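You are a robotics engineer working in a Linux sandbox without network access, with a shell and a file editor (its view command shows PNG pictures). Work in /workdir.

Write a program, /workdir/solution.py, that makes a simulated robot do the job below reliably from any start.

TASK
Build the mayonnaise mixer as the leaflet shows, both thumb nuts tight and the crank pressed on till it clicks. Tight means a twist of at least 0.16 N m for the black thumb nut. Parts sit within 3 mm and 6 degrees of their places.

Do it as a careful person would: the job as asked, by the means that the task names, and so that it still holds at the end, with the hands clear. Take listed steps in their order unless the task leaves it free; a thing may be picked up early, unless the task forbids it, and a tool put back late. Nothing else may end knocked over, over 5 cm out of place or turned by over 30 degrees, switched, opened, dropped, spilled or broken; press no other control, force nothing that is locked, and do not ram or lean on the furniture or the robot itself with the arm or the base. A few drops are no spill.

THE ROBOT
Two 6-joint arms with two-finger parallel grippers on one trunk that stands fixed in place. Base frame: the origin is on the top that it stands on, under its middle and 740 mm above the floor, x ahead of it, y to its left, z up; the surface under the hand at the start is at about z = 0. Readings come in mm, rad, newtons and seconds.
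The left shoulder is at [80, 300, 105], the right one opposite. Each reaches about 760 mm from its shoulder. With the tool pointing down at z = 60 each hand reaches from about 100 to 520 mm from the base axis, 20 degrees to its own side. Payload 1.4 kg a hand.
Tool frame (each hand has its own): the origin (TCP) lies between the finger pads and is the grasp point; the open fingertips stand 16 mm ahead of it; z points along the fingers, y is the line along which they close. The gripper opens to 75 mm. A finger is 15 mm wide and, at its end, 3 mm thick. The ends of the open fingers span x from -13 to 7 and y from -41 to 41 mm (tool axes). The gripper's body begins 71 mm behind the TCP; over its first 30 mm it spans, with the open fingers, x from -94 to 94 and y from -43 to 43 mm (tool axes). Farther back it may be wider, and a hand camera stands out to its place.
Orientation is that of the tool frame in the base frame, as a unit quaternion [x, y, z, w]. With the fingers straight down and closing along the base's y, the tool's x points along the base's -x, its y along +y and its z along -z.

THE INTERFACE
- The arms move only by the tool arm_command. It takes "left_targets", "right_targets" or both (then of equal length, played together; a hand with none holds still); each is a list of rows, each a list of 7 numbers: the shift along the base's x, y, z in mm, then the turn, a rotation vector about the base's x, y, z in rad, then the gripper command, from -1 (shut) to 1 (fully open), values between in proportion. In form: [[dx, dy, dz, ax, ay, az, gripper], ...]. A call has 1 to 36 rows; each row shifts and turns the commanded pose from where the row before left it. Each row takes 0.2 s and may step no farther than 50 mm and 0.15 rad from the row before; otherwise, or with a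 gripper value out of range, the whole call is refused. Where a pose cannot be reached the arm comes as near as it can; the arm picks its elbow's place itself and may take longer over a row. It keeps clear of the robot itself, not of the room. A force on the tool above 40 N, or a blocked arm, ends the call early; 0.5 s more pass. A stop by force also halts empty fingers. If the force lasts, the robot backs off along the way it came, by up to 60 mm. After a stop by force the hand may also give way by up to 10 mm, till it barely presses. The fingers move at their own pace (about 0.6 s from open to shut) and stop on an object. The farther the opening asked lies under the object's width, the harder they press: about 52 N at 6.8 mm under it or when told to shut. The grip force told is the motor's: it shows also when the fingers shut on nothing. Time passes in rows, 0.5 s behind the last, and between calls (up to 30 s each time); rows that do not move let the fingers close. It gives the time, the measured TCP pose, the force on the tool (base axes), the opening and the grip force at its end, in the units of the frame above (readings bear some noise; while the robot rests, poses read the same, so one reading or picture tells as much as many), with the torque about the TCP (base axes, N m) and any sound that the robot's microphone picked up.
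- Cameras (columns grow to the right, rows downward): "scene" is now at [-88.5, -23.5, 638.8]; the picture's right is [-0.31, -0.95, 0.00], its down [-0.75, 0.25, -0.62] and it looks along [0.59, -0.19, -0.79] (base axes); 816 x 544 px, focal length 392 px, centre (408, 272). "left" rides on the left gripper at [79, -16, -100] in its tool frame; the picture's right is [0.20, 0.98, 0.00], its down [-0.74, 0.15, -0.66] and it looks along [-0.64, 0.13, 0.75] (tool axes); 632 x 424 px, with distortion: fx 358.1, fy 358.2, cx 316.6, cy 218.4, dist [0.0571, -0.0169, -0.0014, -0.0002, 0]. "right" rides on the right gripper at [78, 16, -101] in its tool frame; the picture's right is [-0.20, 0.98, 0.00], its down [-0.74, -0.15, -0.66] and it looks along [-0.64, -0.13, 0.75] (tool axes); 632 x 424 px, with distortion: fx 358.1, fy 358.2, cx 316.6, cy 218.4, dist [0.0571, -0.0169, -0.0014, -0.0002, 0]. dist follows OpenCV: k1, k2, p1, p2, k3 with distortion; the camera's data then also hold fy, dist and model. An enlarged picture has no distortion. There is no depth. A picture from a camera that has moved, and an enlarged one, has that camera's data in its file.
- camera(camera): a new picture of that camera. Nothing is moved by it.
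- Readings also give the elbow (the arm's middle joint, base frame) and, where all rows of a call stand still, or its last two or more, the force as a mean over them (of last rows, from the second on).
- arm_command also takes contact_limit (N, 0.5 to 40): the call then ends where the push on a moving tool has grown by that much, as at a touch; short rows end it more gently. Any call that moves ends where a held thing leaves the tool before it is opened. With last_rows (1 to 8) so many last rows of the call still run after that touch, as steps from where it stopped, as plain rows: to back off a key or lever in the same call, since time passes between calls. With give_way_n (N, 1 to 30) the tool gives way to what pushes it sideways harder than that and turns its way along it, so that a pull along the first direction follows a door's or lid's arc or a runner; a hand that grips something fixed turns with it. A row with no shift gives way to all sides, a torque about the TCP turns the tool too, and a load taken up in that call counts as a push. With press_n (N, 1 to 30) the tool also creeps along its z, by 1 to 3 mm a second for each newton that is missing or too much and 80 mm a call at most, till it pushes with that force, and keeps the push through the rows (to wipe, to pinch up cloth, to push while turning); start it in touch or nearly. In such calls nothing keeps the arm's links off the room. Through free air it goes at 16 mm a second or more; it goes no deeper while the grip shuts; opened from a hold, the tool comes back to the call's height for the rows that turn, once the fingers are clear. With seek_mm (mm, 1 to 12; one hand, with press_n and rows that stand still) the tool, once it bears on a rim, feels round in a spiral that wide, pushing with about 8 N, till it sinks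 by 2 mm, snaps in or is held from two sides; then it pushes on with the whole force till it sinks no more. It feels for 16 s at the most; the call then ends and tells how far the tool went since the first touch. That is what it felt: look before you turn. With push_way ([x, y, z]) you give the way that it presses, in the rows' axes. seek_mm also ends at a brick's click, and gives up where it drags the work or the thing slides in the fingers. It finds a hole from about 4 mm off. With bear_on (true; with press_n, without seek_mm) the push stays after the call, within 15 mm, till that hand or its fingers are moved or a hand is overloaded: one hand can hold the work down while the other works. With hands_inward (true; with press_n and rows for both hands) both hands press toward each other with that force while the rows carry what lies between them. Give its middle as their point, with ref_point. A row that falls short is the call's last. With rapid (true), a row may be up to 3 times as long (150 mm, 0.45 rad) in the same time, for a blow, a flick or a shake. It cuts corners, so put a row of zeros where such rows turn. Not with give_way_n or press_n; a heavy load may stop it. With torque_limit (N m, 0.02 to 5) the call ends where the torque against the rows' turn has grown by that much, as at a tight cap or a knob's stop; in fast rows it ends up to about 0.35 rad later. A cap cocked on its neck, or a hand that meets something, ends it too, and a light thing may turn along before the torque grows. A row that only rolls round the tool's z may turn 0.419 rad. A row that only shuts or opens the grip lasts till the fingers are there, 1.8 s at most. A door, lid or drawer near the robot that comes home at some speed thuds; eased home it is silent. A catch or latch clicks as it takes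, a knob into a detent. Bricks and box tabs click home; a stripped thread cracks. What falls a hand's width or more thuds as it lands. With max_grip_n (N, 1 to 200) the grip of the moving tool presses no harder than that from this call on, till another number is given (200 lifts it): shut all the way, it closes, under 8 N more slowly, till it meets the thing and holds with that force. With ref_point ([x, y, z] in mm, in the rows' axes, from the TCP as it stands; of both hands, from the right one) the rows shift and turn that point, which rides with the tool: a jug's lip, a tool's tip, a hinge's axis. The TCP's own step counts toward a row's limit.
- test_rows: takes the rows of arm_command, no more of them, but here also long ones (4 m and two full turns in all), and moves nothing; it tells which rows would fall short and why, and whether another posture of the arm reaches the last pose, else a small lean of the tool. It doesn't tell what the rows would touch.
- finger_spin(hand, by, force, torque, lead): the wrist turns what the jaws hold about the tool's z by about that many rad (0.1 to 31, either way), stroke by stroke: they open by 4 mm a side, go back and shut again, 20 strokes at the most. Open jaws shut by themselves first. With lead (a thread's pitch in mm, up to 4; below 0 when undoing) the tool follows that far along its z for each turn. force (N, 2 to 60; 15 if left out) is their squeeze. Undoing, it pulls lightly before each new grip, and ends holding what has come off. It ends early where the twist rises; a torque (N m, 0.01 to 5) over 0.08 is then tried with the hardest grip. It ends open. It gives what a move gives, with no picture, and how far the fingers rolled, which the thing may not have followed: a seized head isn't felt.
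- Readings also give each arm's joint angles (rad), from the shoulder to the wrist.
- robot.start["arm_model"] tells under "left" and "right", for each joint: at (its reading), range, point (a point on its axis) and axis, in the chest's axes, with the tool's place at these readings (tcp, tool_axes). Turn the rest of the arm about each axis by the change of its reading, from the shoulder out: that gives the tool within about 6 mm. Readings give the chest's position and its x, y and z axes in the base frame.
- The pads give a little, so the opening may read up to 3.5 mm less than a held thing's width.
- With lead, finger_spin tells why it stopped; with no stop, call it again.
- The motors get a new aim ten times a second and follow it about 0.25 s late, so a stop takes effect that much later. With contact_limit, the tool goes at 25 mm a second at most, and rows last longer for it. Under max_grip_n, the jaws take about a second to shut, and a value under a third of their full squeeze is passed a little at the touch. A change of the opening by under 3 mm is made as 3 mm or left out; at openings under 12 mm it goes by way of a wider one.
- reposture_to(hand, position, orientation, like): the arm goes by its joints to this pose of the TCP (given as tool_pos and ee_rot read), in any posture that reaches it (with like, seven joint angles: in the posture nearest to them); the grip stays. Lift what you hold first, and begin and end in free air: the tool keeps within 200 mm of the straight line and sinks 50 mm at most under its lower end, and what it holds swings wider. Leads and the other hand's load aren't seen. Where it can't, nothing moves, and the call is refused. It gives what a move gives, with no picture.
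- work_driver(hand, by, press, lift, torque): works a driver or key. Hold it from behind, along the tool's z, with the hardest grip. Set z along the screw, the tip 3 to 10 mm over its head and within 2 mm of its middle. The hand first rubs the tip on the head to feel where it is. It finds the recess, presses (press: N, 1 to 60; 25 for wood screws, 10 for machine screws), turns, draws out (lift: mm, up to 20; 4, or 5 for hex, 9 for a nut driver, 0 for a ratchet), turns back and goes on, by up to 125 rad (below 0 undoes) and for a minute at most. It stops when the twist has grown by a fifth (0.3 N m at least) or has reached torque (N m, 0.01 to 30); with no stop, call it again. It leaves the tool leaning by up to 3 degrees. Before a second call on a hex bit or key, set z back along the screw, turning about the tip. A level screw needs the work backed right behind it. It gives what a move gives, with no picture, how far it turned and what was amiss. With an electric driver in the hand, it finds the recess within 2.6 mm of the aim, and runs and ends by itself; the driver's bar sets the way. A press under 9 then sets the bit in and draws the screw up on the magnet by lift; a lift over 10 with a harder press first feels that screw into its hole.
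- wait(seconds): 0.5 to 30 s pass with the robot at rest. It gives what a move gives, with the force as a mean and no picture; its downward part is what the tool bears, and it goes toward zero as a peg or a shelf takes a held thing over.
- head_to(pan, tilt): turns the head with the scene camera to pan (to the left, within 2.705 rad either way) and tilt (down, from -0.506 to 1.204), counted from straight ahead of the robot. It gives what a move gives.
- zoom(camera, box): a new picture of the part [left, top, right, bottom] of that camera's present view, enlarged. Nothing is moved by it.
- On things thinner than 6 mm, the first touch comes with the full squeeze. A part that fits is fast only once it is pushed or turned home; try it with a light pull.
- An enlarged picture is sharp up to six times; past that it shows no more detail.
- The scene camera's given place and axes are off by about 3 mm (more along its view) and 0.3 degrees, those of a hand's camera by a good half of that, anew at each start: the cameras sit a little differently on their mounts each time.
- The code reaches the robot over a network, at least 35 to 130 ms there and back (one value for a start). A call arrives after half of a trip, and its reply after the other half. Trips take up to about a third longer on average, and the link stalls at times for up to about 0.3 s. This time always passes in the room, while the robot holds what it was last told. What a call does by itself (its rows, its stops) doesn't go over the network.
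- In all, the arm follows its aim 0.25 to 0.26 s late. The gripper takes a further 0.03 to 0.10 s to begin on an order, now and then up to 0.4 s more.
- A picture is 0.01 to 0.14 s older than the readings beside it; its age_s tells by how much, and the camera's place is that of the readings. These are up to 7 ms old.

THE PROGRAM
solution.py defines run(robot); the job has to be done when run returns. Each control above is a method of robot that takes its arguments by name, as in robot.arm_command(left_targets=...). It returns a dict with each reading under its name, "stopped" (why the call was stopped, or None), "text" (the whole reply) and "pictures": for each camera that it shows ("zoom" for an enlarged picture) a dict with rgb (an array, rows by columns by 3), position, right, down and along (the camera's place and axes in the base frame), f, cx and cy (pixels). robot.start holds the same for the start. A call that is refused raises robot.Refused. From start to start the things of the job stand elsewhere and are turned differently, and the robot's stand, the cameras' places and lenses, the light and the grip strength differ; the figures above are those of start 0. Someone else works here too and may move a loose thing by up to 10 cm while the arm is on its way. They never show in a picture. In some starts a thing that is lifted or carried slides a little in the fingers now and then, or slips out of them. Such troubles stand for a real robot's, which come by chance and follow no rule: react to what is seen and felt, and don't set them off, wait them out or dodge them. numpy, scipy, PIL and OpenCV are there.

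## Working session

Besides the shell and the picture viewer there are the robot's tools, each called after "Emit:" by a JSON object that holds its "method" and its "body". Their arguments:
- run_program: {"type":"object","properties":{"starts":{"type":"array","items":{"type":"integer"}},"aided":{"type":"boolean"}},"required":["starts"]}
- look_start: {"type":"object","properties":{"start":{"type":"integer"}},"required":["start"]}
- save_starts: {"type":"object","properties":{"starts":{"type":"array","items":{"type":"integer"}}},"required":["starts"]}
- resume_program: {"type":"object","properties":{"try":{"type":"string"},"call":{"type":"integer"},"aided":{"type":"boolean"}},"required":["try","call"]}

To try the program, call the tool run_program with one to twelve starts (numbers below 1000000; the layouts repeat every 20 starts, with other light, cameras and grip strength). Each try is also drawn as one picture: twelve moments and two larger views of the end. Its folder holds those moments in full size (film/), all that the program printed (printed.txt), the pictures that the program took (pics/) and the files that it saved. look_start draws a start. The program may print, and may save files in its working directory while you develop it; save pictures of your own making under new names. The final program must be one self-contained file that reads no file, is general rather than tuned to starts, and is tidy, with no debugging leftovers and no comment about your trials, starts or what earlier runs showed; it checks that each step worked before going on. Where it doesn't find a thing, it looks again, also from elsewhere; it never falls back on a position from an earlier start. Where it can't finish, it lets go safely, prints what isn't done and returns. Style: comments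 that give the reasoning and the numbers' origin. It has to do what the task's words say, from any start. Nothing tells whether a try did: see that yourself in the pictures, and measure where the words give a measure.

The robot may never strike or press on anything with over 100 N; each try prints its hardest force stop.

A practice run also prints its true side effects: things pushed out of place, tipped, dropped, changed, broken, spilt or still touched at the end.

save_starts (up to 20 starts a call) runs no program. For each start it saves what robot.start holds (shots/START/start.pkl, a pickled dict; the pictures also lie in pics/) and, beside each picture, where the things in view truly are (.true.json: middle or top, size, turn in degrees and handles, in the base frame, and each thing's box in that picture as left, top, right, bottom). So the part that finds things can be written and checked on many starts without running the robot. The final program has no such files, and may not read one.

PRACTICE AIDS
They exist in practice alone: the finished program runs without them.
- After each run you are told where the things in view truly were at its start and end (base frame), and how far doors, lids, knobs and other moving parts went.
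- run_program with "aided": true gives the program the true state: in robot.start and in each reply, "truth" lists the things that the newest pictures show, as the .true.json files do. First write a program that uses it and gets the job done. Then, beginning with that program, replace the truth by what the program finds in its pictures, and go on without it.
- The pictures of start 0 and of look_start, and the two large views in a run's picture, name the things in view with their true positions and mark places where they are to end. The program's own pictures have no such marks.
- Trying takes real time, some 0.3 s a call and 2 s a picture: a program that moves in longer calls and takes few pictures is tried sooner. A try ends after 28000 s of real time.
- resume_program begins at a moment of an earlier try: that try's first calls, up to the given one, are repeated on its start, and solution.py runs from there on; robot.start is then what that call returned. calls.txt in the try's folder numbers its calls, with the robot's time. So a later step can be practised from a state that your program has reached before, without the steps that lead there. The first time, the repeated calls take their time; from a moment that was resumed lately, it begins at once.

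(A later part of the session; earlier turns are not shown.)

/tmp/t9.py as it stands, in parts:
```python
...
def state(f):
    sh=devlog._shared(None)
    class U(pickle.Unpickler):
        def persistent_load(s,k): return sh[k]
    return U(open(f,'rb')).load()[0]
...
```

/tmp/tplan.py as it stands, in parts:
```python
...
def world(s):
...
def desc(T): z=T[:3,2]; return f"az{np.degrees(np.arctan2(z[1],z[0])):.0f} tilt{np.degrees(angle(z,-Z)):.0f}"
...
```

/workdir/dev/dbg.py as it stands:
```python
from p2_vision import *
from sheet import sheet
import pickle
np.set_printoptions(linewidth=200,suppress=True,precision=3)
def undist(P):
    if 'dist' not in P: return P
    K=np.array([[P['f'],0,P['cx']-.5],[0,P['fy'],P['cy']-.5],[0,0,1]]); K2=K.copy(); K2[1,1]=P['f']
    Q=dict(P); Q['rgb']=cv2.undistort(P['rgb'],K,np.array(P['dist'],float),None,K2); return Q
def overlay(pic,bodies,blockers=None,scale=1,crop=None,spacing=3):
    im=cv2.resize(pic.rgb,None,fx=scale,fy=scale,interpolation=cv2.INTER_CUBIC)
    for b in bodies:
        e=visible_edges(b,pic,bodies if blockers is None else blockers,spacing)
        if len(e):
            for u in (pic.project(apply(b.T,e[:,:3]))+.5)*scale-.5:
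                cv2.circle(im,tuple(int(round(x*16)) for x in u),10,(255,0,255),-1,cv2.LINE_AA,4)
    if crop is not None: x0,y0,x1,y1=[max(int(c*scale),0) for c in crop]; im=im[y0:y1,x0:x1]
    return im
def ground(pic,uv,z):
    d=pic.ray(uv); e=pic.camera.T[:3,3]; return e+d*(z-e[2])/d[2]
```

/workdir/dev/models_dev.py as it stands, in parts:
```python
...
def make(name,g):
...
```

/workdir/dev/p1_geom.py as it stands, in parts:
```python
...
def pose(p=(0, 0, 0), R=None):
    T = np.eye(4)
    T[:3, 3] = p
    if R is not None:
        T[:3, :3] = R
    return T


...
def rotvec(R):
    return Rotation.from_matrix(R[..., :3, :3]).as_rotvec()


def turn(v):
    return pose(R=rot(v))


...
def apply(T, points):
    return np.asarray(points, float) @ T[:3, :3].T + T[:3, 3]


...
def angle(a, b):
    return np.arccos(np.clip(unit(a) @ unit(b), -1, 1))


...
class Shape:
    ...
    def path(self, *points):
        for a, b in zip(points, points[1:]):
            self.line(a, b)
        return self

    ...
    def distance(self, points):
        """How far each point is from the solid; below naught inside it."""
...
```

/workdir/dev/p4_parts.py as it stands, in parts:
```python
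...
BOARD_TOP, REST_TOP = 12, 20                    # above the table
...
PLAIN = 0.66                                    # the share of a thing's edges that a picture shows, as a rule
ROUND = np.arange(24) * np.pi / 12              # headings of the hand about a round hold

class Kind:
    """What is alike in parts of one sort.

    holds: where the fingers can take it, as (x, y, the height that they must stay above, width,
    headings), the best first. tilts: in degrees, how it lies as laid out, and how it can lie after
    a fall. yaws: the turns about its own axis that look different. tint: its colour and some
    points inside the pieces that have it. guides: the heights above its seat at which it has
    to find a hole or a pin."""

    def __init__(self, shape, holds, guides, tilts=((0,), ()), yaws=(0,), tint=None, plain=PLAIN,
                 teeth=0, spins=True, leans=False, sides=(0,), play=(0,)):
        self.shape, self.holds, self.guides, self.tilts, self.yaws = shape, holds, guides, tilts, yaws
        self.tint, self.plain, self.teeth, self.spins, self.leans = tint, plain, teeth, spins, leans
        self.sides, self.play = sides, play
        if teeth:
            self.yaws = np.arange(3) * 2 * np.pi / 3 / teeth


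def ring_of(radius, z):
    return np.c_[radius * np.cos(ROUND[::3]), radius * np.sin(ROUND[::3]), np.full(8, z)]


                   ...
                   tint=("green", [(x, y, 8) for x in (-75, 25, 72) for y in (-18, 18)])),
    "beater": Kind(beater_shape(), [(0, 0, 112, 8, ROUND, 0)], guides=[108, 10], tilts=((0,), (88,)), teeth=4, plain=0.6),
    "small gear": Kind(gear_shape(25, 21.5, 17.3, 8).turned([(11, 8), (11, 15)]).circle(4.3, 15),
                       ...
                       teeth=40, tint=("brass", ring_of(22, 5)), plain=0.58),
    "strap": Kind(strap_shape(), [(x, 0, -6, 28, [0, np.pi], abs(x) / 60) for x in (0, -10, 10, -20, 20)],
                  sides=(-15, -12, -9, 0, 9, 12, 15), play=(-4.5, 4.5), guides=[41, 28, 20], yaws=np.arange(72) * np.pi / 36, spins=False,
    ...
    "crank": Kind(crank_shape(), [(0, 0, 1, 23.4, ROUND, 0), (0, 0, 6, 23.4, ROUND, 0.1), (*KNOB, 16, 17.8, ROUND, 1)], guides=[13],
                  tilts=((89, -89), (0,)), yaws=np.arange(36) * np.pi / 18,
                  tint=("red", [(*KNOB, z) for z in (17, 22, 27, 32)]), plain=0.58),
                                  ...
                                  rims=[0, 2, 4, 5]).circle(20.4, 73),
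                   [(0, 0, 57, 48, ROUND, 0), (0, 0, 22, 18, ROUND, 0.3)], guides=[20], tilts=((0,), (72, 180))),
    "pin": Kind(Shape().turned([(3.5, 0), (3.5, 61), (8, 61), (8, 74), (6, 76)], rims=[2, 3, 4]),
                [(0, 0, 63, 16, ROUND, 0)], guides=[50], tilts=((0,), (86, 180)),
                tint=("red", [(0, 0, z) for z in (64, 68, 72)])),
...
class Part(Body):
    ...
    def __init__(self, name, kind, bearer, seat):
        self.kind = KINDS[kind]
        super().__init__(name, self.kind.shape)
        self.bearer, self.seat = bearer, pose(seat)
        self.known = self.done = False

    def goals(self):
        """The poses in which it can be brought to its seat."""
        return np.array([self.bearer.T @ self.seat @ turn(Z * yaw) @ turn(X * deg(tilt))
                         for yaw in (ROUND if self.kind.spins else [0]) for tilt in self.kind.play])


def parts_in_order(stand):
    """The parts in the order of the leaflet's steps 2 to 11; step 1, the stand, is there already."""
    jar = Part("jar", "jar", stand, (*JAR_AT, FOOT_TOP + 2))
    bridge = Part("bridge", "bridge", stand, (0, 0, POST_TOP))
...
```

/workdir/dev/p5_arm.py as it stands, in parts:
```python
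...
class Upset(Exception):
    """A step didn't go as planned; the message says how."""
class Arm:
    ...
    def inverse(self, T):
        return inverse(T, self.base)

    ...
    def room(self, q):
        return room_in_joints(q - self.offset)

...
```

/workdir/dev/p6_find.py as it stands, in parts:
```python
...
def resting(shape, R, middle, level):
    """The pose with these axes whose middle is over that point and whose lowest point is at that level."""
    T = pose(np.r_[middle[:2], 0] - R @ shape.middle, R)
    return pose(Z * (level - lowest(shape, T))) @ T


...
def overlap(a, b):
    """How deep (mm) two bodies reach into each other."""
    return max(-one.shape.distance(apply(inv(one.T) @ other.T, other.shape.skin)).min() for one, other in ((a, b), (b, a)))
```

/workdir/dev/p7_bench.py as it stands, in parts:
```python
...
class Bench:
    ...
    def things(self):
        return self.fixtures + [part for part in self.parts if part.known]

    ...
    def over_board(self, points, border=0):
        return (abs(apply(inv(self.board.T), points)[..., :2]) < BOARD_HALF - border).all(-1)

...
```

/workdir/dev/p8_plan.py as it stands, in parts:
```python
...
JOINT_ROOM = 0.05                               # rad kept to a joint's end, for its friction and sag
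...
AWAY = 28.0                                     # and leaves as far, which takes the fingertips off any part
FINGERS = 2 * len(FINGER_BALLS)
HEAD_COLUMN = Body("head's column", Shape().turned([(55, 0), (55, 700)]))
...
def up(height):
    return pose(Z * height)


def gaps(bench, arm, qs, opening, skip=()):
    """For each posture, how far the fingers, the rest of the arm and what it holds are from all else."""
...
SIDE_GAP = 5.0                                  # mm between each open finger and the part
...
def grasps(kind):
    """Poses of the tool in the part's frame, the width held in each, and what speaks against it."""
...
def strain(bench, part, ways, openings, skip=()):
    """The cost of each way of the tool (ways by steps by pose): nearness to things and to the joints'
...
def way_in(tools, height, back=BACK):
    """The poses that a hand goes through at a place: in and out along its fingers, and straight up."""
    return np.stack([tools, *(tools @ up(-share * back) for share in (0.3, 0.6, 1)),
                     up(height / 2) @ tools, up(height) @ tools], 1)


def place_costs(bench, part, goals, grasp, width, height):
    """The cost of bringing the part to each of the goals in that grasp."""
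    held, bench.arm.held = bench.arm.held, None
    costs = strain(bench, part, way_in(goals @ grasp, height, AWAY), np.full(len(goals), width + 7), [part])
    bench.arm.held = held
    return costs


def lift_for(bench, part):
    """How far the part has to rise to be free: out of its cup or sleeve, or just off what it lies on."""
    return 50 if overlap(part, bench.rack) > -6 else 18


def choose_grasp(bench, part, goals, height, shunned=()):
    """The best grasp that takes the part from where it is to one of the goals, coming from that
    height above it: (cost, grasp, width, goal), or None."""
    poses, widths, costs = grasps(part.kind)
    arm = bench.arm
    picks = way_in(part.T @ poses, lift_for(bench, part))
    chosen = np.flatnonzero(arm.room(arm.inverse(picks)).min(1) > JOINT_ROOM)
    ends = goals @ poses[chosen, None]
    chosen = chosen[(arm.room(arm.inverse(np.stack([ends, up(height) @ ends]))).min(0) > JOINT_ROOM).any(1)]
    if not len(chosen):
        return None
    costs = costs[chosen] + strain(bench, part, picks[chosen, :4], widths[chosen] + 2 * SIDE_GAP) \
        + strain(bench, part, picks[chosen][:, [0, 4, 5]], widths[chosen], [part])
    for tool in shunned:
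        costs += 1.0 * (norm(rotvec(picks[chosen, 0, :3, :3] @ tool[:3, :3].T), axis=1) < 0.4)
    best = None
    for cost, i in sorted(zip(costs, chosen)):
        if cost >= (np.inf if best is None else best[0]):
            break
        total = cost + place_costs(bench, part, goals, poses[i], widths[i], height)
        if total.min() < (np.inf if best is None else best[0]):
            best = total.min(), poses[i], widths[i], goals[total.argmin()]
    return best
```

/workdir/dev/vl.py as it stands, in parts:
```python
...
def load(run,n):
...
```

```bash
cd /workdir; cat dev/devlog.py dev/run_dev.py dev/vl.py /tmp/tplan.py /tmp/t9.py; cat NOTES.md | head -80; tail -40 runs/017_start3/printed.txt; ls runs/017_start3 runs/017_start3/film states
```

```text
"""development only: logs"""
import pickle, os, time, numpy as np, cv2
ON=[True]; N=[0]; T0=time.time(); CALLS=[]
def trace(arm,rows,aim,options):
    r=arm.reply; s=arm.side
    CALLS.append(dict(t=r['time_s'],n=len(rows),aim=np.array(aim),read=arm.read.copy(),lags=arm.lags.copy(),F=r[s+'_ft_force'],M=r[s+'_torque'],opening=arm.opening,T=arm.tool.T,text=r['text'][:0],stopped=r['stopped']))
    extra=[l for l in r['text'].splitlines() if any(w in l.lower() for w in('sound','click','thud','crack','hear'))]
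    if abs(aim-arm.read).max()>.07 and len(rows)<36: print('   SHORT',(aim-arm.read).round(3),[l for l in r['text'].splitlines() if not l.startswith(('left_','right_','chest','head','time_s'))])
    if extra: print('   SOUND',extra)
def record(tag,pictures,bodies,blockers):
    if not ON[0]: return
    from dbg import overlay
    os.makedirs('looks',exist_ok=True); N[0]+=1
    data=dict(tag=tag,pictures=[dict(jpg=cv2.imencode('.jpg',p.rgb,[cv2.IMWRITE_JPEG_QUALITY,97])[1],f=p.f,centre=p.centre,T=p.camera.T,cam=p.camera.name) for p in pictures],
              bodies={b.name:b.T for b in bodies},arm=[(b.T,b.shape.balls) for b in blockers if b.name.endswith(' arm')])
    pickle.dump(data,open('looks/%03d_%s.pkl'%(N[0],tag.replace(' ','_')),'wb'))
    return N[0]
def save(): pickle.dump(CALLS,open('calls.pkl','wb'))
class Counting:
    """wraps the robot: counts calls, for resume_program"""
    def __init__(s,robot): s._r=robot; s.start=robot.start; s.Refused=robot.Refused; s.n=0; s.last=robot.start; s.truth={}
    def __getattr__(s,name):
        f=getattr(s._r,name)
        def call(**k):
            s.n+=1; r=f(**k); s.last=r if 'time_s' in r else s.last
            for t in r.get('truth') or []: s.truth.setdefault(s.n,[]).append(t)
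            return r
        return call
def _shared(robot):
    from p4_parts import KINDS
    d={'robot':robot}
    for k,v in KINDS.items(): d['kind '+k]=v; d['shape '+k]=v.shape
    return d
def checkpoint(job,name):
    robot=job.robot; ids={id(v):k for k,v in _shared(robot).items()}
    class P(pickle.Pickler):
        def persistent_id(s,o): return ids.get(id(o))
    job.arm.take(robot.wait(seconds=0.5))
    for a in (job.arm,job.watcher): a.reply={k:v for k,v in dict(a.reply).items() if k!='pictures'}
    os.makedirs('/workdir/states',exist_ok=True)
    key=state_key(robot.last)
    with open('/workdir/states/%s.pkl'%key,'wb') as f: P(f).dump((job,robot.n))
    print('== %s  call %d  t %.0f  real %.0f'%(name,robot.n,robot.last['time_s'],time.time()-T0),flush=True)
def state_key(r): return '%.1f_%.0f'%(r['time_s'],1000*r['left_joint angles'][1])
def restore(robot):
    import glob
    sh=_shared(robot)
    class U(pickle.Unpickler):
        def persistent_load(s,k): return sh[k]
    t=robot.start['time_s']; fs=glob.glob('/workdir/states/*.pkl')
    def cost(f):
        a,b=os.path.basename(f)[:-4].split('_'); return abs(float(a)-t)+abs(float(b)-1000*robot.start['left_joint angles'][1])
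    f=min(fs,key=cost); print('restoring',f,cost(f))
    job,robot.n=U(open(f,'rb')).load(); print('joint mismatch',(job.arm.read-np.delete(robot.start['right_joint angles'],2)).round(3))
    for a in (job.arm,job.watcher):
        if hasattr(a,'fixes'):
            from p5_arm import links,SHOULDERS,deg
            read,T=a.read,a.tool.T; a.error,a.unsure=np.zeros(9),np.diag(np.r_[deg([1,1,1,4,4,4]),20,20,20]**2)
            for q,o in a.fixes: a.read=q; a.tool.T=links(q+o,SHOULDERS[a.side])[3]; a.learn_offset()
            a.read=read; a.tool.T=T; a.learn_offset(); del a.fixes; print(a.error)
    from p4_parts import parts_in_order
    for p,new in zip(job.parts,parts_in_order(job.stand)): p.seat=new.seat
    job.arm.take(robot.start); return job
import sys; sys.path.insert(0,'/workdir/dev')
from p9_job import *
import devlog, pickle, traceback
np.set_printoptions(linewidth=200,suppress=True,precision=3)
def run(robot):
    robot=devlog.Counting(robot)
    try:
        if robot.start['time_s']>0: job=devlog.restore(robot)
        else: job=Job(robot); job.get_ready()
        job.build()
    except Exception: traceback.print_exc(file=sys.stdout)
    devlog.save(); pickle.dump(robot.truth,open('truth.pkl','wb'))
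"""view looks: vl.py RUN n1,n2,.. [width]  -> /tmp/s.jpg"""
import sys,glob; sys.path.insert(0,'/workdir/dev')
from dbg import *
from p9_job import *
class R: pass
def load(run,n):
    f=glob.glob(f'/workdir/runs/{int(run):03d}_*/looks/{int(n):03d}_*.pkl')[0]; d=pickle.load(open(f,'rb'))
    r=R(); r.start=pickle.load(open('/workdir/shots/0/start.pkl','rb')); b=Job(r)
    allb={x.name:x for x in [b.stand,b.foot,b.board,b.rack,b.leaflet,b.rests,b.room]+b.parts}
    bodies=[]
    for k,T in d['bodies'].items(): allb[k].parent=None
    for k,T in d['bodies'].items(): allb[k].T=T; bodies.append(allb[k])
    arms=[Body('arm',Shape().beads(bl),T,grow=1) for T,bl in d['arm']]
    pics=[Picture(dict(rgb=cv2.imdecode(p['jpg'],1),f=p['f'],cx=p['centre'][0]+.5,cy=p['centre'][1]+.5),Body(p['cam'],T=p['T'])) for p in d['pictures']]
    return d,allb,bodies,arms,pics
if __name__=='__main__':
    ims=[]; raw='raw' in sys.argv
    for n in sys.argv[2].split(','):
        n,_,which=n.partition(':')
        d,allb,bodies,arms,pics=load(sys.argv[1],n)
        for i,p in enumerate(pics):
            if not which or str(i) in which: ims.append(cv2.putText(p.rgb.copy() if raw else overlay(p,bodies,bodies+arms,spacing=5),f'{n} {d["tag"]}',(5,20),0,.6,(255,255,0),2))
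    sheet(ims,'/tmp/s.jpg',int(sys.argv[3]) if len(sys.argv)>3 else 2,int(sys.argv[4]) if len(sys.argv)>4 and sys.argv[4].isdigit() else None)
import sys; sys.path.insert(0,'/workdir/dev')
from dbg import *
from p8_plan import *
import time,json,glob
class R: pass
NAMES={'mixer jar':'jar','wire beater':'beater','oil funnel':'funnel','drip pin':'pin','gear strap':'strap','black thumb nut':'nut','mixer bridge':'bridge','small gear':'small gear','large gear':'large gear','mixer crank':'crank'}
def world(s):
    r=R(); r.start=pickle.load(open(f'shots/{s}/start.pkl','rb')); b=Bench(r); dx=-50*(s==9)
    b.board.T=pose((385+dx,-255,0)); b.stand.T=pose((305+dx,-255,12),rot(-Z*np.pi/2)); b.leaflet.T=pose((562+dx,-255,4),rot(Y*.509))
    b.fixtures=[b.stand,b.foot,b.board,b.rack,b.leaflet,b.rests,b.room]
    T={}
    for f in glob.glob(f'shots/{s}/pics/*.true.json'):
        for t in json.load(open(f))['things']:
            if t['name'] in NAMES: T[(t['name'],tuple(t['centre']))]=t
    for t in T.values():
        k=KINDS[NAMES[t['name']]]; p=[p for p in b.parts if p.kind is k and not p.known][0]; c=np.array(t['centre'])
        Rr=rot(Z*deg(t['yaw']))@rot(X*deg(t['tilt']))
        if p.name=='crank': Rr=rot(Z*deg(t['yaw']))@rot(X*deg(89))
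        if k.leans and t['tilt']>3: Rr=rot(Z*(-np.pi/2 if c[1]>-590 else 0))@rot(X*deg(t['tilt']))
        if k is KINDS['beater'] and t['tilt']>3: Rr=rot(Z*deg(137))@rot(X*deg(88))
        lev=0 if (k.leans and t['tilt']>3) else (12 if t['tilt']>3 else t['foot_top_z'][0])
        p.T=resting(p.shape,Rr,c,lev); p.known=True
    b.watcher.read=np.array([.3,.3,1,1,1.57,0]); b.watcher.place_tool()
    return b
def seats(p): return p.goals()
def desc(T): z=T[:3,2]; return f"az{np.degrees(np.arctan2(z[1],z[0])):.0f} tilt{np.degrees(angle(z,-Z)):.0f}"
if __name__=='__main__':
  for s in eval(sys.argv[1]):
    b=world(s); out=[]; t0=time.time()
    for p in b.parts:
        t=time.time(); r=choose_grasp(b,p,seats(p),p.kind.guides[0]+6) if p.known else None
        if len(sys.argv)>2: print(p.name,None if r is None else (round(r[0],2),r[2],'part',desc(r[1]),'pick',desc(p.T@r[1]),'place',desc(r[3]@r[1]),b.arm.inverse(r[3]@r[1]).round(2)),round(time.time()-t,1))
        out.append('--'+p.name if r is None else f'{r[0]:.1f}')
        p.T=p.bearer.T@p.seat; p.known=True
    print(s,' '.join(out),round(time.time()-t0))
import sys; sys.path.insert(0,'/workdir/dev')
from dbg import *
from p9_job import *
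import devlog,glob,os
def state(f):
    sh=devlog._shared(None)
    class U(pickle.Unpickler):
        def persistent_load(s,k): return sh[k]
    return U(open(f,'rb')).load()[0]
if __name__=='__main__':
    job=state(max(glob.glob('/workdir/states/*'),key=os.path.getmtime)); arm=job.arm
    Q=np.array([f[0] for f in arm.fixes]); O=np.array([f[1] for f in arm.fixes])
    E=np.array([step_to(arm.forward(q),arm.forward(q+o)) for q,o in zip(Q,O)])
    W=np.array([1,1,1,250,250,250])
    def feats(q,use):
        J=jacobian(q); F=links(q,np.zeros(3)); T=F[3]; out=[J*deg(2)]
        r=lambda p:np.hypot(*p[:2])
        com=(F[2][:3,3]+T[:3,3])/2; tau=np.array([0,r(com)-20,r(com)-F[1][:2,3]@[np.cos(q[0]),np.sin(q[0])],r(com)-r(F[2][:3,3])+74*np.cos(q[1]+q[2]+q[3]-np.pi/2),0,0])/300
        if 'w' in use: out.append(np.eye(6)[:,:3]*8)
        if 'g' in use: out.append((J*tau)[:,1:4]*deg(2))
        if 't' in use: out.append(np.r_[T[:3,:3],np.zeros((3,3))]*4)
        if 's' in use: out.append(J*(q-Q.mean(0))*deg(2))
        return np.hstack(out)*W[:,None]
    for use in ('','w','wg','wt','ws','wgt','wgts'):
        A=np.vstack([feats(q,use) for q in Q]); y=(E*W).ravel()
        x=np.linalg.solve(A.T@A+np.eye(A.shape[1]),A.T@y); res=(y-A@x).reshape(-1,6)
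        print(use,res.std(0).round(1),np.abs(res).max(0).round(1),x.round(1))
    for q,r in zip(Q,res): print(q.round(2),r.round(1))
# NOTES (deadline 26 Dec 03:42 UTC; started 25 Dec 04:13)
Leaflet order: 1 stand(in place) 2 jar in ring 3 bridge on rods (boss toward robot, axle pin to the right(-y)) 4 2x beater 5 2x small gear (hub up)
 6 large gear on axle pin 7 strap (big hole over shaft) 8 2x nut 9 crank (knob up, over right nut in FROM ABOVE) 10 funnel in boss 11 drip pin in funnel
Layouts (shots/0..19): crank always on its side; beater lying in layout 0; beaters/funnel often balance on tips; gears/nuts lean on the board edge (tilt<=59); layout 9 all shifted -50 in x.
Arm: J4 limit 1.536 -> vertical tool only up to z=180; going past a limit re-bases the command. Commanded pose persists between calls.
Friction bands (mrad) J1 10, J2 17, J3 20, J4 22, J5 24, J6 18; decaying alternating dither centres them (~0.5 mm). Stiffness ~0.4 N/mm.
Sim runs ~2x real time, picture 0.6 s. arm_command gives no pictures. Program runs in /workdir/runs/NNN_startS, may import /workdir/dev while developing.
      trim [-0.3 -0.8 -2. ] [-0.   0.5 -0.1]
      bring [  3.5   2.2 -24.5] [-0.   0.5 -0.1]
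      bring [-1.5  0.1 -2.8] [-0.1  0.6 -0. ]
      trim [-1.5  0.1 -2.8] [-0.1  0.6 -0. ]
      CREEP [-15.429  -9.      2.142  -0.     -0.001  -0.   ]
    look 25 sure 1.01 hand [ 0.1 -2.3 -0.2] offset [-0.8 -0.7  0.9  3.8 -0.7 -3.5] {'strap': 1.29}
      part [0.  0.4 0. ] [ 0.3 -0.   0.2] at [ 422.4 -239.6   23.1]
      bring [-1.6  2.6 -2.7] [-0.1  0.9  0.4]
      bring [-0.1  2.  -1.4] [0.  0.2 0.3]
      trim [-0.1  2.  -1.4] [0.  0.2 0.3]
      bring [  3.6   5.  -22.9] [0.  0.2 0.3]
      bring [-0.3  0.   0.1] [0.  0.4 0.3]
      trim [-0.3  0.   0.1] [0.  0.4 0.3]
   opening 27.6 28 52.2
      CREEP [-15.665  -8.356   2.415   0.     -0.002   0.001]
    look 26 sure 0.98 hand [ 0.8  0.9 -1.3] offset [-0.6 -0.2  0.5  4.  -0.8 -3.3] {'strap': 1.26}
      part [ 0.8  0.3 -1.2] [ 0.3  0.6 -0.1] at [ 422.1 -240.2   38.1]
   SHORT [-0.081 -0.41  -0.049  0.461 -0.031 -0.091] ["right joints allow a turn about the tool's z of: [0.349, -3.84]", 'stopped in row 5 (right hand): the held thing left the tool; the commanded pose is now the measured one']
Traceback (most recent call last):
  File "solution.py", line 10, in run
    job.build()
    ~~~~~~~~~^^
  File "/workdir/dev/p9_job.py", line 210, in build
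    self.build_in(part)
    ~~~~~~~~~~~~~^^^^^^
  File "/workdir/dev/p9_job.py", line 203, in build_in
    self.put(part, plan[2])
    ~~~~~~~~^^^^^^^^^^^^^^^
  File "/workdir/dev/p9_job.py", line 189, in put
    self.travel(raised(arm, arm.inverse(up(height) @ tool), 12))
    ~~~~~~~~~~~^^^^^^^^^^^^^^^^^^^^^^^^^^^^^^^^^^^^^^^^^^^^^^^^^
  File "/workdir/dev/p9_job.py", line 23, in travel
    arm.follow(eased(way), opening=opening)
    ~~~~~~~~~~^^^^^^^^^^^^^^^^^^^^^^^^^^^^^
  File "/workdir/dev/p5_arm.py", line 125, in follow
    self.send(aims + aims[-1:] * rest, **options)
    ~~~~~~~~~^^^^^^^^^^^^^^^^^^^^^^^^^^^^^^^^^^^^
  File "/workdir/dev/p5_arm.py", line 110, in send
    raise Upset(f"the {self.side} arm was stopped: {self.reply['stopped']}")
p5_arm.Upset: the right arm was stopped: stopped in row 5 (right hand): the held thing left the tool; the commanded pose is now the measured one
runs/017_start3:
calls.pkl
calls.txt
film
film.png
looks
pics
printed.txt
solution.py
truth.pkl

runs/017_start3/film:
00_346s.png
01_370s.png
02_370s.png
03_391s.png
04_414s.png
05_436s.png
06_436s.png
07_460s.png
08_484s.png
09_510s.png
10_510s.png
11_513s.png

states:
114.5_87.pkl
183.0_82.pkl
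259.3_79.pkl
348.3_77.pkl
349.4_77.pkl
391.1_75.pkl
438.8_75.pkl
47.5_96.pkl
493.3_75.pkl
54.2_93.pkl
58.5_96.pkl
```

View /workdir/runs/017_start3/film.png

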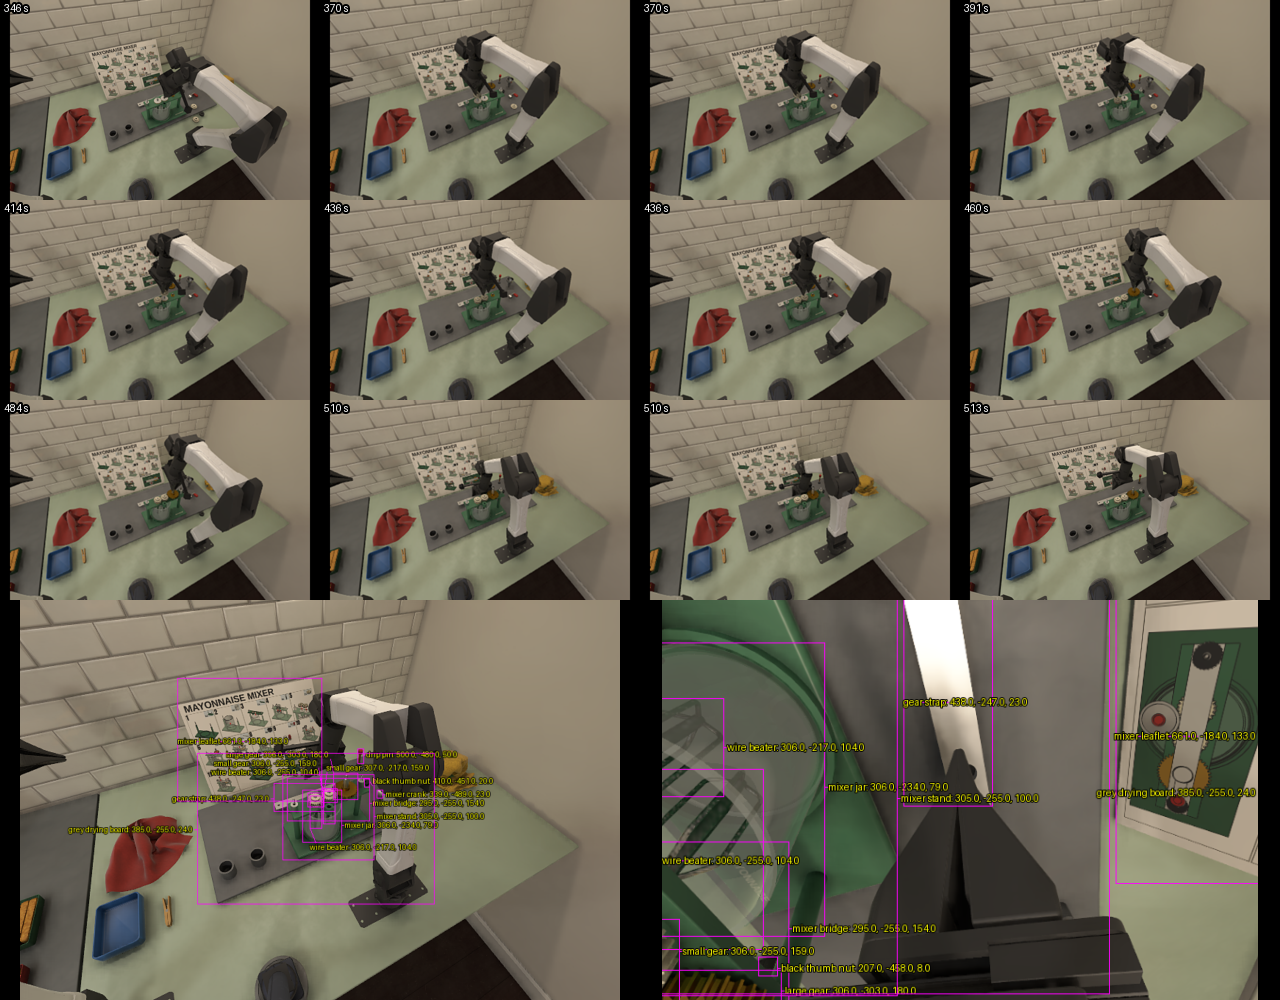

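```bash
cd /workdir; grep -n "==\|grasp" runs/017_start3/printed.txt; tail -30 runs/017_start3/calls.txt | cut -c1-200; python dev/vl.py 17 24,25,26 2 1400
```

```text
5:== left small gear  call 255  t 349  real 2
6:   grasp [ 0.  3. 27.] q [-0.75 -0.48  2.55  0.87  1.74  0.68]
56:== right small gear  call 288  t 391  real 57
57:   grasp [-2.  2. 27.] q [-0.66 -0.15  2.29  0.74  1.59  0.09]
115:== large gear  call 326  t 439  real 115
116:   grasp [-4.  2. 45.] q [-0.25  0.44  1.56  0.76  1.62  0.13]
182:== strap  call 374  t 493  real 179
183:   grasp [ 1. -2. 14.] q [-0.04  0.2   2.    0.77  1.44  1.53]
356 475.2 s arm_command
357 476.4 s arm_command
358 477.6 s arm_command
359 478.8 s arm_command
360 478.8 s camera
361 479.1 s zoom
362 479.2 s zoom
363 481.2 s arm_command
364 482.6 s arm_command
365 484.0 s arm_command
366 485.8 s arm_command
367 487.1 s arm_command
368 487.9 s arm_command
369 488.9 s arm_command
370 491.1 s arm_command
371 491.1 s camera
372 491.4 s zoom
373 491.5 s zoom
374 493.3 s wait
375 500.3 s arm_command
376 500.3 s camera
377 502.0 s arm_command
378 504.0 s arm_command
379 504.1 s camera
380 505.5 s arm_command
381 507.3 s arm_command
382 508.3 s arm_command
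383 510.3 s arm_command
384 510.4 s camera
385 512.5 s arm_command
```

View /tmp/s.jpg

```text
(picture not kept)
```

```bash
cd /workdir; python - <<'E'
import pickle,numpy as np
np.set_printoptions(linewidth=200,suppress=True,precision=3)
C=pickle.load(open('runs/017_start3/calls.pkl','rb'))
for c in C[-5:]: print(c['t'],c['n'],c['T'][:3,3].round(1),c['T'][:3,2].round(2),c['read'],c['F'],c['M'],c['opening'])
E
cat /tmp/t6.py | head -30; grep -n "opening\|seated" runs/015_start3/printed.txt runs/017_start3/printed.txt; sed -n 56,114p runs/017_start3/printed.txt | grep -v CREEP | cut -c1-150
```

```text
505.5 3 [ 417.  -246.2   57.1] [ 0.17  0.14 -0.98] [-0.049  0.173  1.943  0.791  1.438  1.576] [-2.9, 0.2, -1.1] [0.03, -0.09, 0.02] 38.2
507.3 6 [ 420.8 -241.2   34.1] [ 0.17  0.14 -0.98] [-0.033  0.213  1.993  0.695  1.44   1.593] [0.8, -0.9, 1.6] [0.03, 0.05, 0.06] 38.2
508.3 1 [ 420.8 -241.2   34.1] [ 0.17  0.14 -0.98] [-0.033  0.213  1.993  0.695  1.44   1.592] [-0.9, -0.6, 4.5] [0.04, 0.03, 0.01] 27.6
510.3 7 [ 419.5 -241.9   50.2] [ 0.17  0.13 -0.98] [-0.033  0.188  1.953  0.763  1.445  1.592] [0.0, -0.1, -3.4] [0.0, -0.05, 0.03] 27.6
512.5 22 [ 425.9 -240.6  123.9] [ 0.18  0.13 -0.97] [-0.031  0.141  1.707  1.038  1.445  1.592] [0.7, -0.4, -1.1] [0.01, -0.04, 0.01] 0.0
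import sys; sys.path.insert(0,'/tmp')
from tplan import *
for s in (0,9):
  b=world(s)
  for p in b.parts:
    if p.name=='strap': break
    p.T=p.bearer.T@p.seat
  G,W,C=grasps(p.kind); arm=b.arm
  pk=way_in(p.T@G,18); pl=way_in(seats(p)@G,30)
  rp=room_in_joints(arm.inverse(pk)); rl=room_in_joints(arm.inverse(pl))
  rows=[]
  for i in np.flatnonzero((rp.min(1)>.05)&(rl[:,[0,4,5]].min(1)>0.03)):
    g1=np.min(gaps(b,arm,arm.inverse(pk[i]),38),1)[:2]; g2=np.min(gaps(b,arm,arm.inverse(pl[i,[0,4,5]]),30,[p]),1)[:2]
    rows.append((min(g1[1],g2[1],4*g1[0]+3,4*g2[0]),i,g1,g2))
  for _,i,g1,g2 in sorted(rows,key=lambda r:-r[0])[:10]:
    print(G[i,:3,3].round(),desc(G[i]),rl[i].round(2),arm.inverse(pk[i,0]).round(2),g1.round(1),g2.round(1))
runs/015_start3/printed.txt:39:   opening 4.6 3.4 51.7
runs/015_start3/printed.txt:80:   seated [ 2.1   0.04  1.46 -0.01 -0.    1.06]
runs/015_start3/printed.txt:99:   opening 19.1 20 51.5
runs/015_start3/printed.txt:139:   seated [ 0.75 -0.79 -1.2   0.    0.01  0.01]
runs/015_start3/printed.txt:160:   opening 6.4 8 52.2
runs/015_start3/printed.txt:212:   seated [ 0.83 -0.07  0.47 -0.   -0.    1.6 ]
runs/015_start3/printed.txt:232:   opening 6.7 8 51.7
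runs/015_start3/printed.txt:300:   seated [-1.26  0.96  0.77  0.01  0.01  0.01]
runs/017_start3/printed.txt:23:   opening 20.0 22 52.5
runs/017_start3/printed.txt:55:   seated [ 1.09 -0.23  0.08  0.01  0.01  1.8 ]
runs/017_start3/printed.txt:75:   opening 20.7 22 52.2
runs/017_start3/printed.txt:114:   seated [ 0.69 -0.08  0.01  0.02 -0.01  2.61]
runs/017_start3/printed.txt:136:   opening 13.1 14 51.5
runs/017_start3/printed.txt:181:   seated [ 0.13  0.18 -0.23  0.02  0.    2.12]
runs/017_start3/printed.txt:202:   opening 27.6 28 52.2
runs/017_start3/printed.txt:221:    arm.follow(eased(way), opening=opening)
== right small gear  call 288  t 391  real 57
   grasp [-2.  2. 27.] q [-0.66 -0.15  2.29  0.74  1.59  0.09]
    look 8 sure 0.95 hand [-0.4  1.2  0.4] offset [-0.7 -0.5  0.5  4.4 -1.2 -4. ] {'right small gear': 0.99}
      part [-0.2  0.   0. ] [-0.  -0.  -0.8] at [ 267.2 -439.9   19.5]
      bring [ 1.3 -1.1 -0.9] [-1.   0.5 -1. ]
      bring [ 0.7 -2.2  1.3] [-0.4 -0.2 -0.2]
      trim [ 0.7 -2.2  1.3] [-0.4 -0.2 -0.2]
      bring [  5.1  -6.3 -20.9] [-0.4 -0.2 -0.2]
      bring [1.5 0.1 0.7] [ 0.3 -0.1  0.1]
      trim [1.5 0.1 0.7] [ 0.3 -0.1  0.1]
    look 9 sure 1.00 hand [ 1.2  0.7 -0.1] offset [-0.7 -0.4  0.4  4.4 -1.6 -3.8] {'right small gear': 0.95}
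      part [-0.  -0.1  0. ] [ 0.  0. -0.] at [ 267.1 -440.    19.6]
      bring [ 0.3 -0.7  0.8] [0.  0.1 0.1]
      trim [ 0.3 -0.7  0.8] [0.  0.1 0.1]
      bring [  4.5  -4.6 -20.4] [0.  0.1 0.1]
      bring [0.3 0.  0.1] [0.1 0.2 0.2]
      trim [0.3 0.  0.1] [0.1 0.2 0.2]
   opening 20.7 22 52.2
      tries [0.8, 0.8, 0.8]
    look 10 sure 0.98 hand [-0.2  0.1 -1.2] offset [-0.7 -0.4  0.7  4.2 -1.5 -3.8] {'right small gear': 0.83}
      part [-0.1 -0.  -1.3] [ 0.7  0.5 -0.1] at [ 266.9 -440.1   37. ]
    look 11 sure 0.98 hand [ 1.1 -2.6  0.5] offset [-0.3 -0.3  0.6  4.1  0.1 -3.3] {'right small gear': 0.73, 'right beater': 1.08}
      part [ 1.7 -3.1  0.2] [-1.  -0.4 -0.7] at [ 305.5 -249.2  192.5]
      bring [ -1.    0.  -15.5] [ 0.9  0.6 -0. ]
      bring [ 0.2  0.2 -0.4] [ 0.1  0.1 -0.2]
      trim [ 0.2  0.2 -0.4] [ 0.1  0.1 -0.2]
    look 12 sure 0.98 hand [-0.6  1.9  0. ] offset [ 0.1 -0.4  0.6  4.1 -0.  -3.3] {'right small gear': 0.76, 'right beater': 1.04}
      part [-0.3  1.9 -0.4] [0.1 0.4 0.5] at [ 304.1 -247.5  177.1]
    lined up? [ 0.7 -1.9 -0.3] [-0.1 -0.3 -0. ]
      bring [ 0.7 -1.9 -0.3] [-0.1 -0.3 -0. ]
      trim [ 0.7 -1.9 -0.3] [-0.1 -0.3 -0. ]
      trim [-0.3 -0.4  0.1] [ 0.4 -0.1  0.1]
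    look 13 sure 0.99 hand [-0.2  0.6  0.3] offset [ 0.1 -0.4  0.5  4.2 -0.3 -3.3] {'right small gear': 0.79, 'right beater': 1.06}
      part [0.2 0.6 0. ] [ 0.1  0.1 -0.2] at [ 305.3 -248.4  176.7]
    lined up? [-0.4 -0.9 -0.1] [ 0.3 -0.2 -0. ]
      bring [-0.4 -0.9 -0.1] [ 0.3 -0.2 -0. ]
      trim [-0.4 -0.9 -0.1] [ 0.3 -0.2 -0. ]
      trim [-0.6 -0.2 -0.1] [ 0.3 -0.2  0.1]
    look 14 sure 0.98 hand [-0.1  0.1 -0.1] offset [ 0.1 -0.4  0.6  4.2 -0.3 -3.2] {'right small gear': 0.8, 'right beater': 1.06}
      part [-0.   0.1 -0.1] [-0.1 -0.  -0.2] at [ 305.4 -249.1  176.5]
    lined up? [-0.5 -0.2 -0.1] [ 0.3 -0.3 -0. ]
      trim [-0.5 -0.2 -0.1] [ 0.3 -0.3 -0. ]
      lower 16.9 [-0.2  0.2] [2.9, 1.2, 1.5]
      lower 14.2 [-0.3  0.2] [2.5, 1.1, 2.7]
      lower 13.4 [0.  0.3] [2.7, 1.4, 3.6]
      lower 11.6 [0.6 0.4] [2.2, 1.4, 2.7]
      lower 4.0 [0.4 1.2] [2.6, 2.6, 1.9]
      lower -0.2 [ 0.6 -0.1] [1.8, 0.3, 3.1]
    look 15 sure 0.94 hand [ 0.3 -0.4  0.4] offset [ 0.  -0.4  0.4  4.2 -0.2 -3.3] {'right small gear': 0.91, 'right beater': 0.95}
      part [ 0.3 -0.5  0.5] [0.1 0.  0.2] at [ 304.7 -250.3  157.4]
   seated [ 0.69 -0.08  0.01  0.02 -0.01  2.61]
```

```bash
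cd /workdir; cat > /tmp/t10.py <<'E'
import sys; sys.path.insert(0,'/tmp')
from t9 import *
job=state('/workdir/states/493.3_75.pkl'); arm=job.arm
P={p.name:p for p in job.parts}
for n in ('strap',): p=P[n]; p.T=p.bearer.T@p.seat
off=arm.offset.copy()
for d4 in (0,-8):
  arm.offset=off+deg([0,0,0,d4,0,0])
  for n in ('left thumb nut','right thumb nut'):
    p=P[n]
    for h in (14,0):
      seat=p.bearer.T@p.seat@up(h); p.T=seat
      out=[]
      for maxside in (0,4,8):
        yaws=deg(np.arange(-180,180,10)); ok=[]
        for y in yaws:
            Ts=np.array([pose(seat[:3,3]+Z*9,R)@up(-8) for R in [rot(Z*y)@rot(X*deg(s))@rot(-Y*deg(l))@DOWN for l in range(-25,36,5) for s in {-maxside,0,maxside}]])
            qs=arm.inverse(Ts); g=arm.room(qs)>.04
            if g.any():
                f,r,_=gaps(job,arm,qs[g],35,[p]); ok.append(((f>.5)&(r>3)).any())
            else: ok.append(False)
        out.append(''.join('#' if o else '.' for o in ok))
      print(d4,n,h); print('\n'.join(out))
E
python /tmp/t10.py
```

```text
0 left thumb nut 14
........###...###############...####
........####.#################.#####
........############################
0 left thumb nut 0
........####...####.....######..#...
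........####...#######..######..###.
........####...#######..######..#.##
0 right thumb nut 14
...###....##############.....#......
...####..################...###.....
...############################.....
0 right thumb nut 0
....##....###############...#.......
....##.#######################......
....##..#####################.......
-8 left thumb nut 14
........#.......############......##
........##.....#############.....###
........###...###############....###
-8 left thumb nut 0
........##..............####........
........###.....######..#####.......
........###.....######..#####......#
-8 right thumb nut 14
............###########.............
...........############.............
....#.....##############.....#......
-8 right thumb nut 0
...........##.......................
...........##..#######..............
..........###..#######..............
```

```bash
cd /workdir; python - <<'E'
import re
def sub(f,a,b,n=1):
    s=open(f).read(); assert s.count(a)>=1,(f,a); open(f,'w').write(s.replace(a,b) if n==0 else s.replace(a,b,n))
# ---- kinds
f='dev/p4_parts.py'
s=open(f).read()
i=s.index('class Kind:'); j=s.index('def ring_of')
s=s[:i]+'''class Kind:
    """What is alike in parts of one sort.

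    holds: where the fingers can take it, as (x, y, the height that they must stay above, width,
    headings, what speaks against it). guides: the heights above its seat at which it has to find
    a hole or a pin. tilts: in degrees, how it lies as laid out, and how it can lie after a fall.
    down: the tilts at which it can be put down. yaws: the turns about its own axis that look
    different. tint: its colour and some points inside the pieces that have it. spins: it may sit
    at any turn. leans: it can lean on the board's edge. sides: by how much the fingers may be
    askew to its flanks. play: the tilts at which it can be brought in, as its holes are wide."""

    def __init__(self, shape, holds, guides, tilts=((0,), ()), down=(0,), yaws=(0,), tint=None, plain=PLAIN,
                 teeth=0, spins=True, leans=False, sides=(0,), play=(0,)):
        self.shape, self.holds, self.guides, self.tilts, self.down = shape, holds, guides, tilts, down
        self.tint, self.plain, self.teeth, self.spins, self.leans = tint, plain, teeth, spins, leans
        self.sides, self.play = sides, play
        self.yaws = np.arange(3) * 2 * np.pi / 3 / teeth if teeth else yaws


'''+s[j:]
open(f,'w').write(s)
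sub(f,'tilts=((0,), (88,)), teeth=4','tilts=((0,), (88,)), down=(88,), teeth=4')
sub(f,'[(x, 0, -6, 28, [0, np.pi], abs(x) / 60) for x in (0, -10, 10, -20, 20)]','[(x, 0, z, 28, [0, np.pi], abs(x) / 60 + z / 6 + 1)\n                                  for x in (0, -10, 10, -20, 20) for z in (-6, -0.5)]')
sub(f,'tilts=((89, -89), (0,)), yaws','tilts=((89, -89), (0,)), down=(0, 89, -89), spins=False, yaws')
sub(f,'guides=[20], tilts=((0,), (72, 180)))','guides=[20], tilts=((0,), (72, 180)), down=(72,))')
sub(f,'tilts=((0,), (86, 180)),','tilts=((0,), (86, 180)), down=(86,),')
# ---- planner
f='dev/p8_plan.py'
s=open(f).read()
i=s.index('def lift_for')
s=s[:i]+'''def lift_for(bench, part):
    """How far the part has to rise to be free: off its pin, out of its cup, or just off what it lies on."""
    if norm((inv(part.place) @ part.T)[:2, 3]) < 8 and abs(part.height) < part.kind.guides[0] + 5:
        return part.kind.guides[0] + ABOVE - part.height
    return 50 if overlap(part, bench.rack) > -6 else LIFT


def choose_grasp(bench, part, goals, height, after=0.0):
    """The best grasp that takes the part from where it is to one of the goals, coming from that
    height above it; after is what each goal costs later on. Gives (cost, grasp, width, goal) or None."""
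    poses, widths, costs = grasps(part.kind)
    arm = bench.arm
    picks = way_in(part.T @ poses, lift_for(bench, part))
    # Cheap tests first: the hand has to come from above, and the joints have to reach.
    chosen = np.flatnonzero(picks[:, 0, 2, 2] < -0.3)
    chosen = chosen[arm.room(arm.inverse(picks[chosen])).min(1) > JOINT_ROOM]
    ends = goals @ poses[chosen, None]
    chosen = chosen[(arm.room(arm.inverse(np.stack([ends, up(height) @ ends]))).min(0) > JOINT_ROOM).any(1)]
    if not len(chosen):
        return None
    costs = costs[chosen] + strain(bench, part, picks[chosen, :4], widths[chosen] + 2 * SIDE_GAP)
    for tool in part.failed:
        costs += 0.7 * (norm(rotvec(picks[chosen, 0, :3, :3] @ tool[:3, :3].T), axis=1) < 0.4)
    best = np.inf, None, None, None
    for cost, i in sorted(zip(costs, chosen)):
        if cost + np.min(after) >= best[0] - 0.15:
            break
        cost += strain(bench, part, picks[i, None, [0, 4, 5]].swapaxes(0, 1), widths[i, None], [part])[0]
        if np.isfinite(cost):
            total = cost + after + place_costs(bench, part, goals, poses[i], widths[i], height)
            best = min(best, (total.min(), poses[i], widths[i], goals[total.argmin()]), key=lambda plan: plan[0])
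    return best if np.isfinite(best[0]) else None


def free_spots(bench, part):
    """Places on the board with room for the part and the hand round it, the best first."""
    spots = apply(bench.board.T, [(x, y, BOARD_TOP + 5) for x in range(-160, 161, 20) for y in range(-340, 341, 20)])
    spots = spots[bench.over_board(spots, part.shape.radius + 10)]
    others = [body for body in bench.things() if body not in (part, bench.board, bench.room)]
    room = np.min([body.shape.distance(apply(inv(body.T), spots + Z * z)) - z / 2 for body in others for z in (0, 40, 80)], 0)
    room -= part.shape.radius
    # The wrist has the most freedom some 370 mm from the shoulder.
    merit = room.clip(None, 60) - 0.2 * abs(norm((spots - bench.arm.base)[:, :2], axis=1) - 370)
    best = []
    for i in np.argsort(-merit):
        if room[i] > 5 and all(norm(spots[i] - other) > 90 for other in best):
            best.append(spots[i])
    return best[:3]


def plan_move(bench, part):
    """The next move of the part: (grasp, width, stop). Where no grasp serves both for taking it and
    for building it in, it is first put down at a stop on the board, turned another way; else stop is None."""
    start, last = part.T, (part.goals(), part.kind.guides[0] + ABOVE, 0.0)
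    plan = choose_grasp(bench, part, *last)
    if plan:
        return *plan[1:3], None
    for spot in free_spots(bench, part):
        stops = np.array([resting(part.shape, rot(Z * yaw) @ rot(X * deg(tilt)), spot, BOARD_TOP)
                          for tilt in part.kind.down for yaw in ROUND[::2]])
        costs, then = np.full(len(stops), np.inf), last
        for _ in range(2):
            for i in np.flatnonzero(np.isinf(costs)):
                part.T = stops[i]
                costs[i] = (choose_grasp(bench, part, *then) or [np.inf])[0]
            part.T = start
            then = stops[np.isfinite(costs)], LIFT, costs[np.isfinite(costs)]
            if not len(then[0]):
                break
            plan = choose_grasp(bench, part, *then)
            if plan:
                return plan[1:]
    raise Upset(f"the {part.name} can't be taken as it lies")


def longest_stroke(bench, nut):
    """The tool's poses through the longest clockwise turn of the nut that the arm can make. The
    wrist can't keep the hand upright up there, so the hand leans, and circles about the rod."""
    poses, widths, costs = grasps(nut.kind)
    yaws = deg(np.arange(270, -91, -7.5))
    axis = np.array([nut.place @ up(nut.height) @ turn(Z * yaw) for yaw in yaws])
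    best = -np.inf, None
    for grasp, width, cost in itertools.islice(zip(poses, widths, costs), 11):
        ways = (axis @ grasp)[:, None]
        free = np.isfinite(strain(bench, nut, ways, np.full(len(yaws), width + 2 * SIDE_GAP), [nut]))
        for first, last in np.flatnonzero(np.diff(np.r_[0, free, 0])).reshape(-1, 2):
            best = max(best, (last - first - 4 * cost, ways[first:last, 0]), key=lambda item: item[0])
    if best[1] is None or len(best[1]) < 4:
        raise Upset(f"there is no room to turn the {nut.name}")
    return best[1]
'''
open(f,'w').write(s)
sub(f,'FINGERS = 2','LIFT = 18.0                                     # a part is lifted this far before it is carried off\nHOVER = 3.0                                     # mm over a hole or pin at which it is lined up\nABOVE = 2 * HOVER\nFINGERS = 2')
f='dev/p4_parts.py'
sub(f,'''        self.known = self.done = False
''','''        self.known = self.done = False
        self.failed = []                        # poses of the tool in which it was taken to no avail

    @property
    def place(self):
        return self.bearer.T @ self.seat

    @property
    def height(self):
        return (inv(self.place) @ self.T)[2, 3]
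''')
sub(f,'np.array([self.bearer.T @ self.seat @ turn','np.array([self.place @ turn')
sub('dev/devlog.py','p.seat=new.seat','p.seat=new.seat; p.__dict__.update({k:v for k,v in new.__dict__.items() if k not in p.__dict__})')
E
cat > /tmp/tplan2.py <<'E'
import sys; sys.path.insert(0,'/tmp')
from tplan import *
if __name__=='__main__':
  d4=float(sys.argv[2]); v=len(sys.argv)>3
  for s in eval(sys.argv[1]):
    b=world(s); out=[]; t0=time.time(); b.arm.offset=deg(np.array([0,0,0,d4,0,0.]))
    for p in b.parts:
        t=time.time(); n=0
        try:
          while p.known:
            g,w,stop=plan_move(b,p); n+=1
            if v and (stop is not None or n>1): print('   ',p.name,w,'part',desc(g),'pick',desc(p.T@g),None if stop is None else (desc(stop@g),stop[:3,3].round(),stop[:3,2].round(1)),round(time.time()-t,1))
            if stop is None or n>4: break
            p.T=stop
          if n>1: out.append(f'{p.name} x{n}')
        except Upset as e: out.append('--'+p.name)
        p.T=p.place; p.known=True
        if 'nut' in p.name:
            for h in (14,0):
                p.T=p.place@up(h)
                try: st=longest_stroke(b,p); out.append(f'{7.5*(len(st)-1):.0f}/{np.degrees(angle(st[0][:3,2],-Z)):.0f}')
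                except Upset: out.append('--stroke')
    print(s,', '.join(out),round(time.time()-t0),flush=True)
E
(python /tmp/tplan2.py 'range(0,10)' 0 v > /tmp/a.txt 2>&1 &  python /tmp/tplan2.py 'range(10,20)' 0 > /tmp/b.txt 2>&1; wait); cat /tmp/a.txt /tmp/b.txt
```

```text
0 --right beater, 120/30, 135/30, 112/23, 128/23, --crank 25
    crank 17.8 part az-90 tilt53 pick az-113 tilt37 ('az30 tilt53', array([ 295., -552.,   12.]), array([0., 0., 1.])) 11.1
    crank 23.4 part az105 tilt30 pick az-135 tilt30 None 11.1
1 120/30, 135/30, 112/23, 128/23, crank x2 15
2 120/30, 135/30, 112/23, 128/23, --crank 29
    crank 17.8 part az-90 tilt53 pick az14 tilt37 ('az30 tilt53', array([ 295., -552.,   12.]), array([0., 0., 1.])) 9.5
    crank 23.4 part az105 tilt23 pick az-135 tilt23 None 9.6
3 120/30, 135/30, 112/23, 128/23, crank x2 13
4 120/30, 135/30, 112/23, 128/23, --crank 27
5 120/30, 135/30, 112/23, 128/23, --crank 30
    crank 23.4 part az-90 tilt53 pick az-71 tilt37 ('az30 tilt53', array([ 315., -552.,   12.]), array([0., 0., 1.])) 3.6
    crank 23.4 part az105 tilt30 pick az-135 tilt30 None 3.7
6 120/30, 135/30, 112/23, 128/23, crank x2 7
    crank 23.4 part az-75 tilt90 pick az38 tilt15 ('az-64 tilt15', array([ 311., -509.,   24.]), array([-0.9, -0.5,  0. ])) 8.2
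    crank 23.4 part az-90 tilt53 pick az30 tilt37 ('az30 tilt53', array([ 315., -552.,   12.]), array([0., 0., 1.])) 11.4
    crank 23.4 part az105 tilt30 pick az-135 tilt30 None 11.5
7 120/30, 135/30, 112/23, 128/23, crank x3 15
8 120/30, 135/30, 112/23, 128/23, --crank 27
    crank 23.4 part az-90 tilt90 pick az-53 tilt1 ('az-150 tilt1', array([ 261., -509.,   24.]), array([-0.9, -0.5,  0. ])) 8.6
    crank 23.4 part az-90 tilt53 pick az30 tilt37 ('az30 tilt53', array([ 265., -552.,   12.]), array([0., 0., 1.])) 11.1
    crank 23.4 part az105 tilt38 pick az-135 tilt38 None 11.1
9 --strap, 112/30, 128/30, 105/38, 105/23, crank x3 14
10 120/30, 135/30, 112/23, 128/23, --crank 24
11 120/30, 135/30, 112/23, 128/23, crank x3 29
12 --left thumb nut, 120/30, 135/30, 112/23, 128/23, crank x3 26
13 120/30, 135/30, 112/23, 128/23, --crank 27
14 120/30, 135/30, 112/23, 128/23, --crank 26
15 120/30, 135/30, 112/23, 128/23, crank x3 17
16 120/30, 135/30, 112/23, 128/23, crank x3 22
17 120/30, 135/30, 112/23, 128/23, --crank 26
18 120/30, 135/30, 112/23, 128/23, --crank 18
19 120/30, 135/30, 112/23, 128/23, crank x3 13
```

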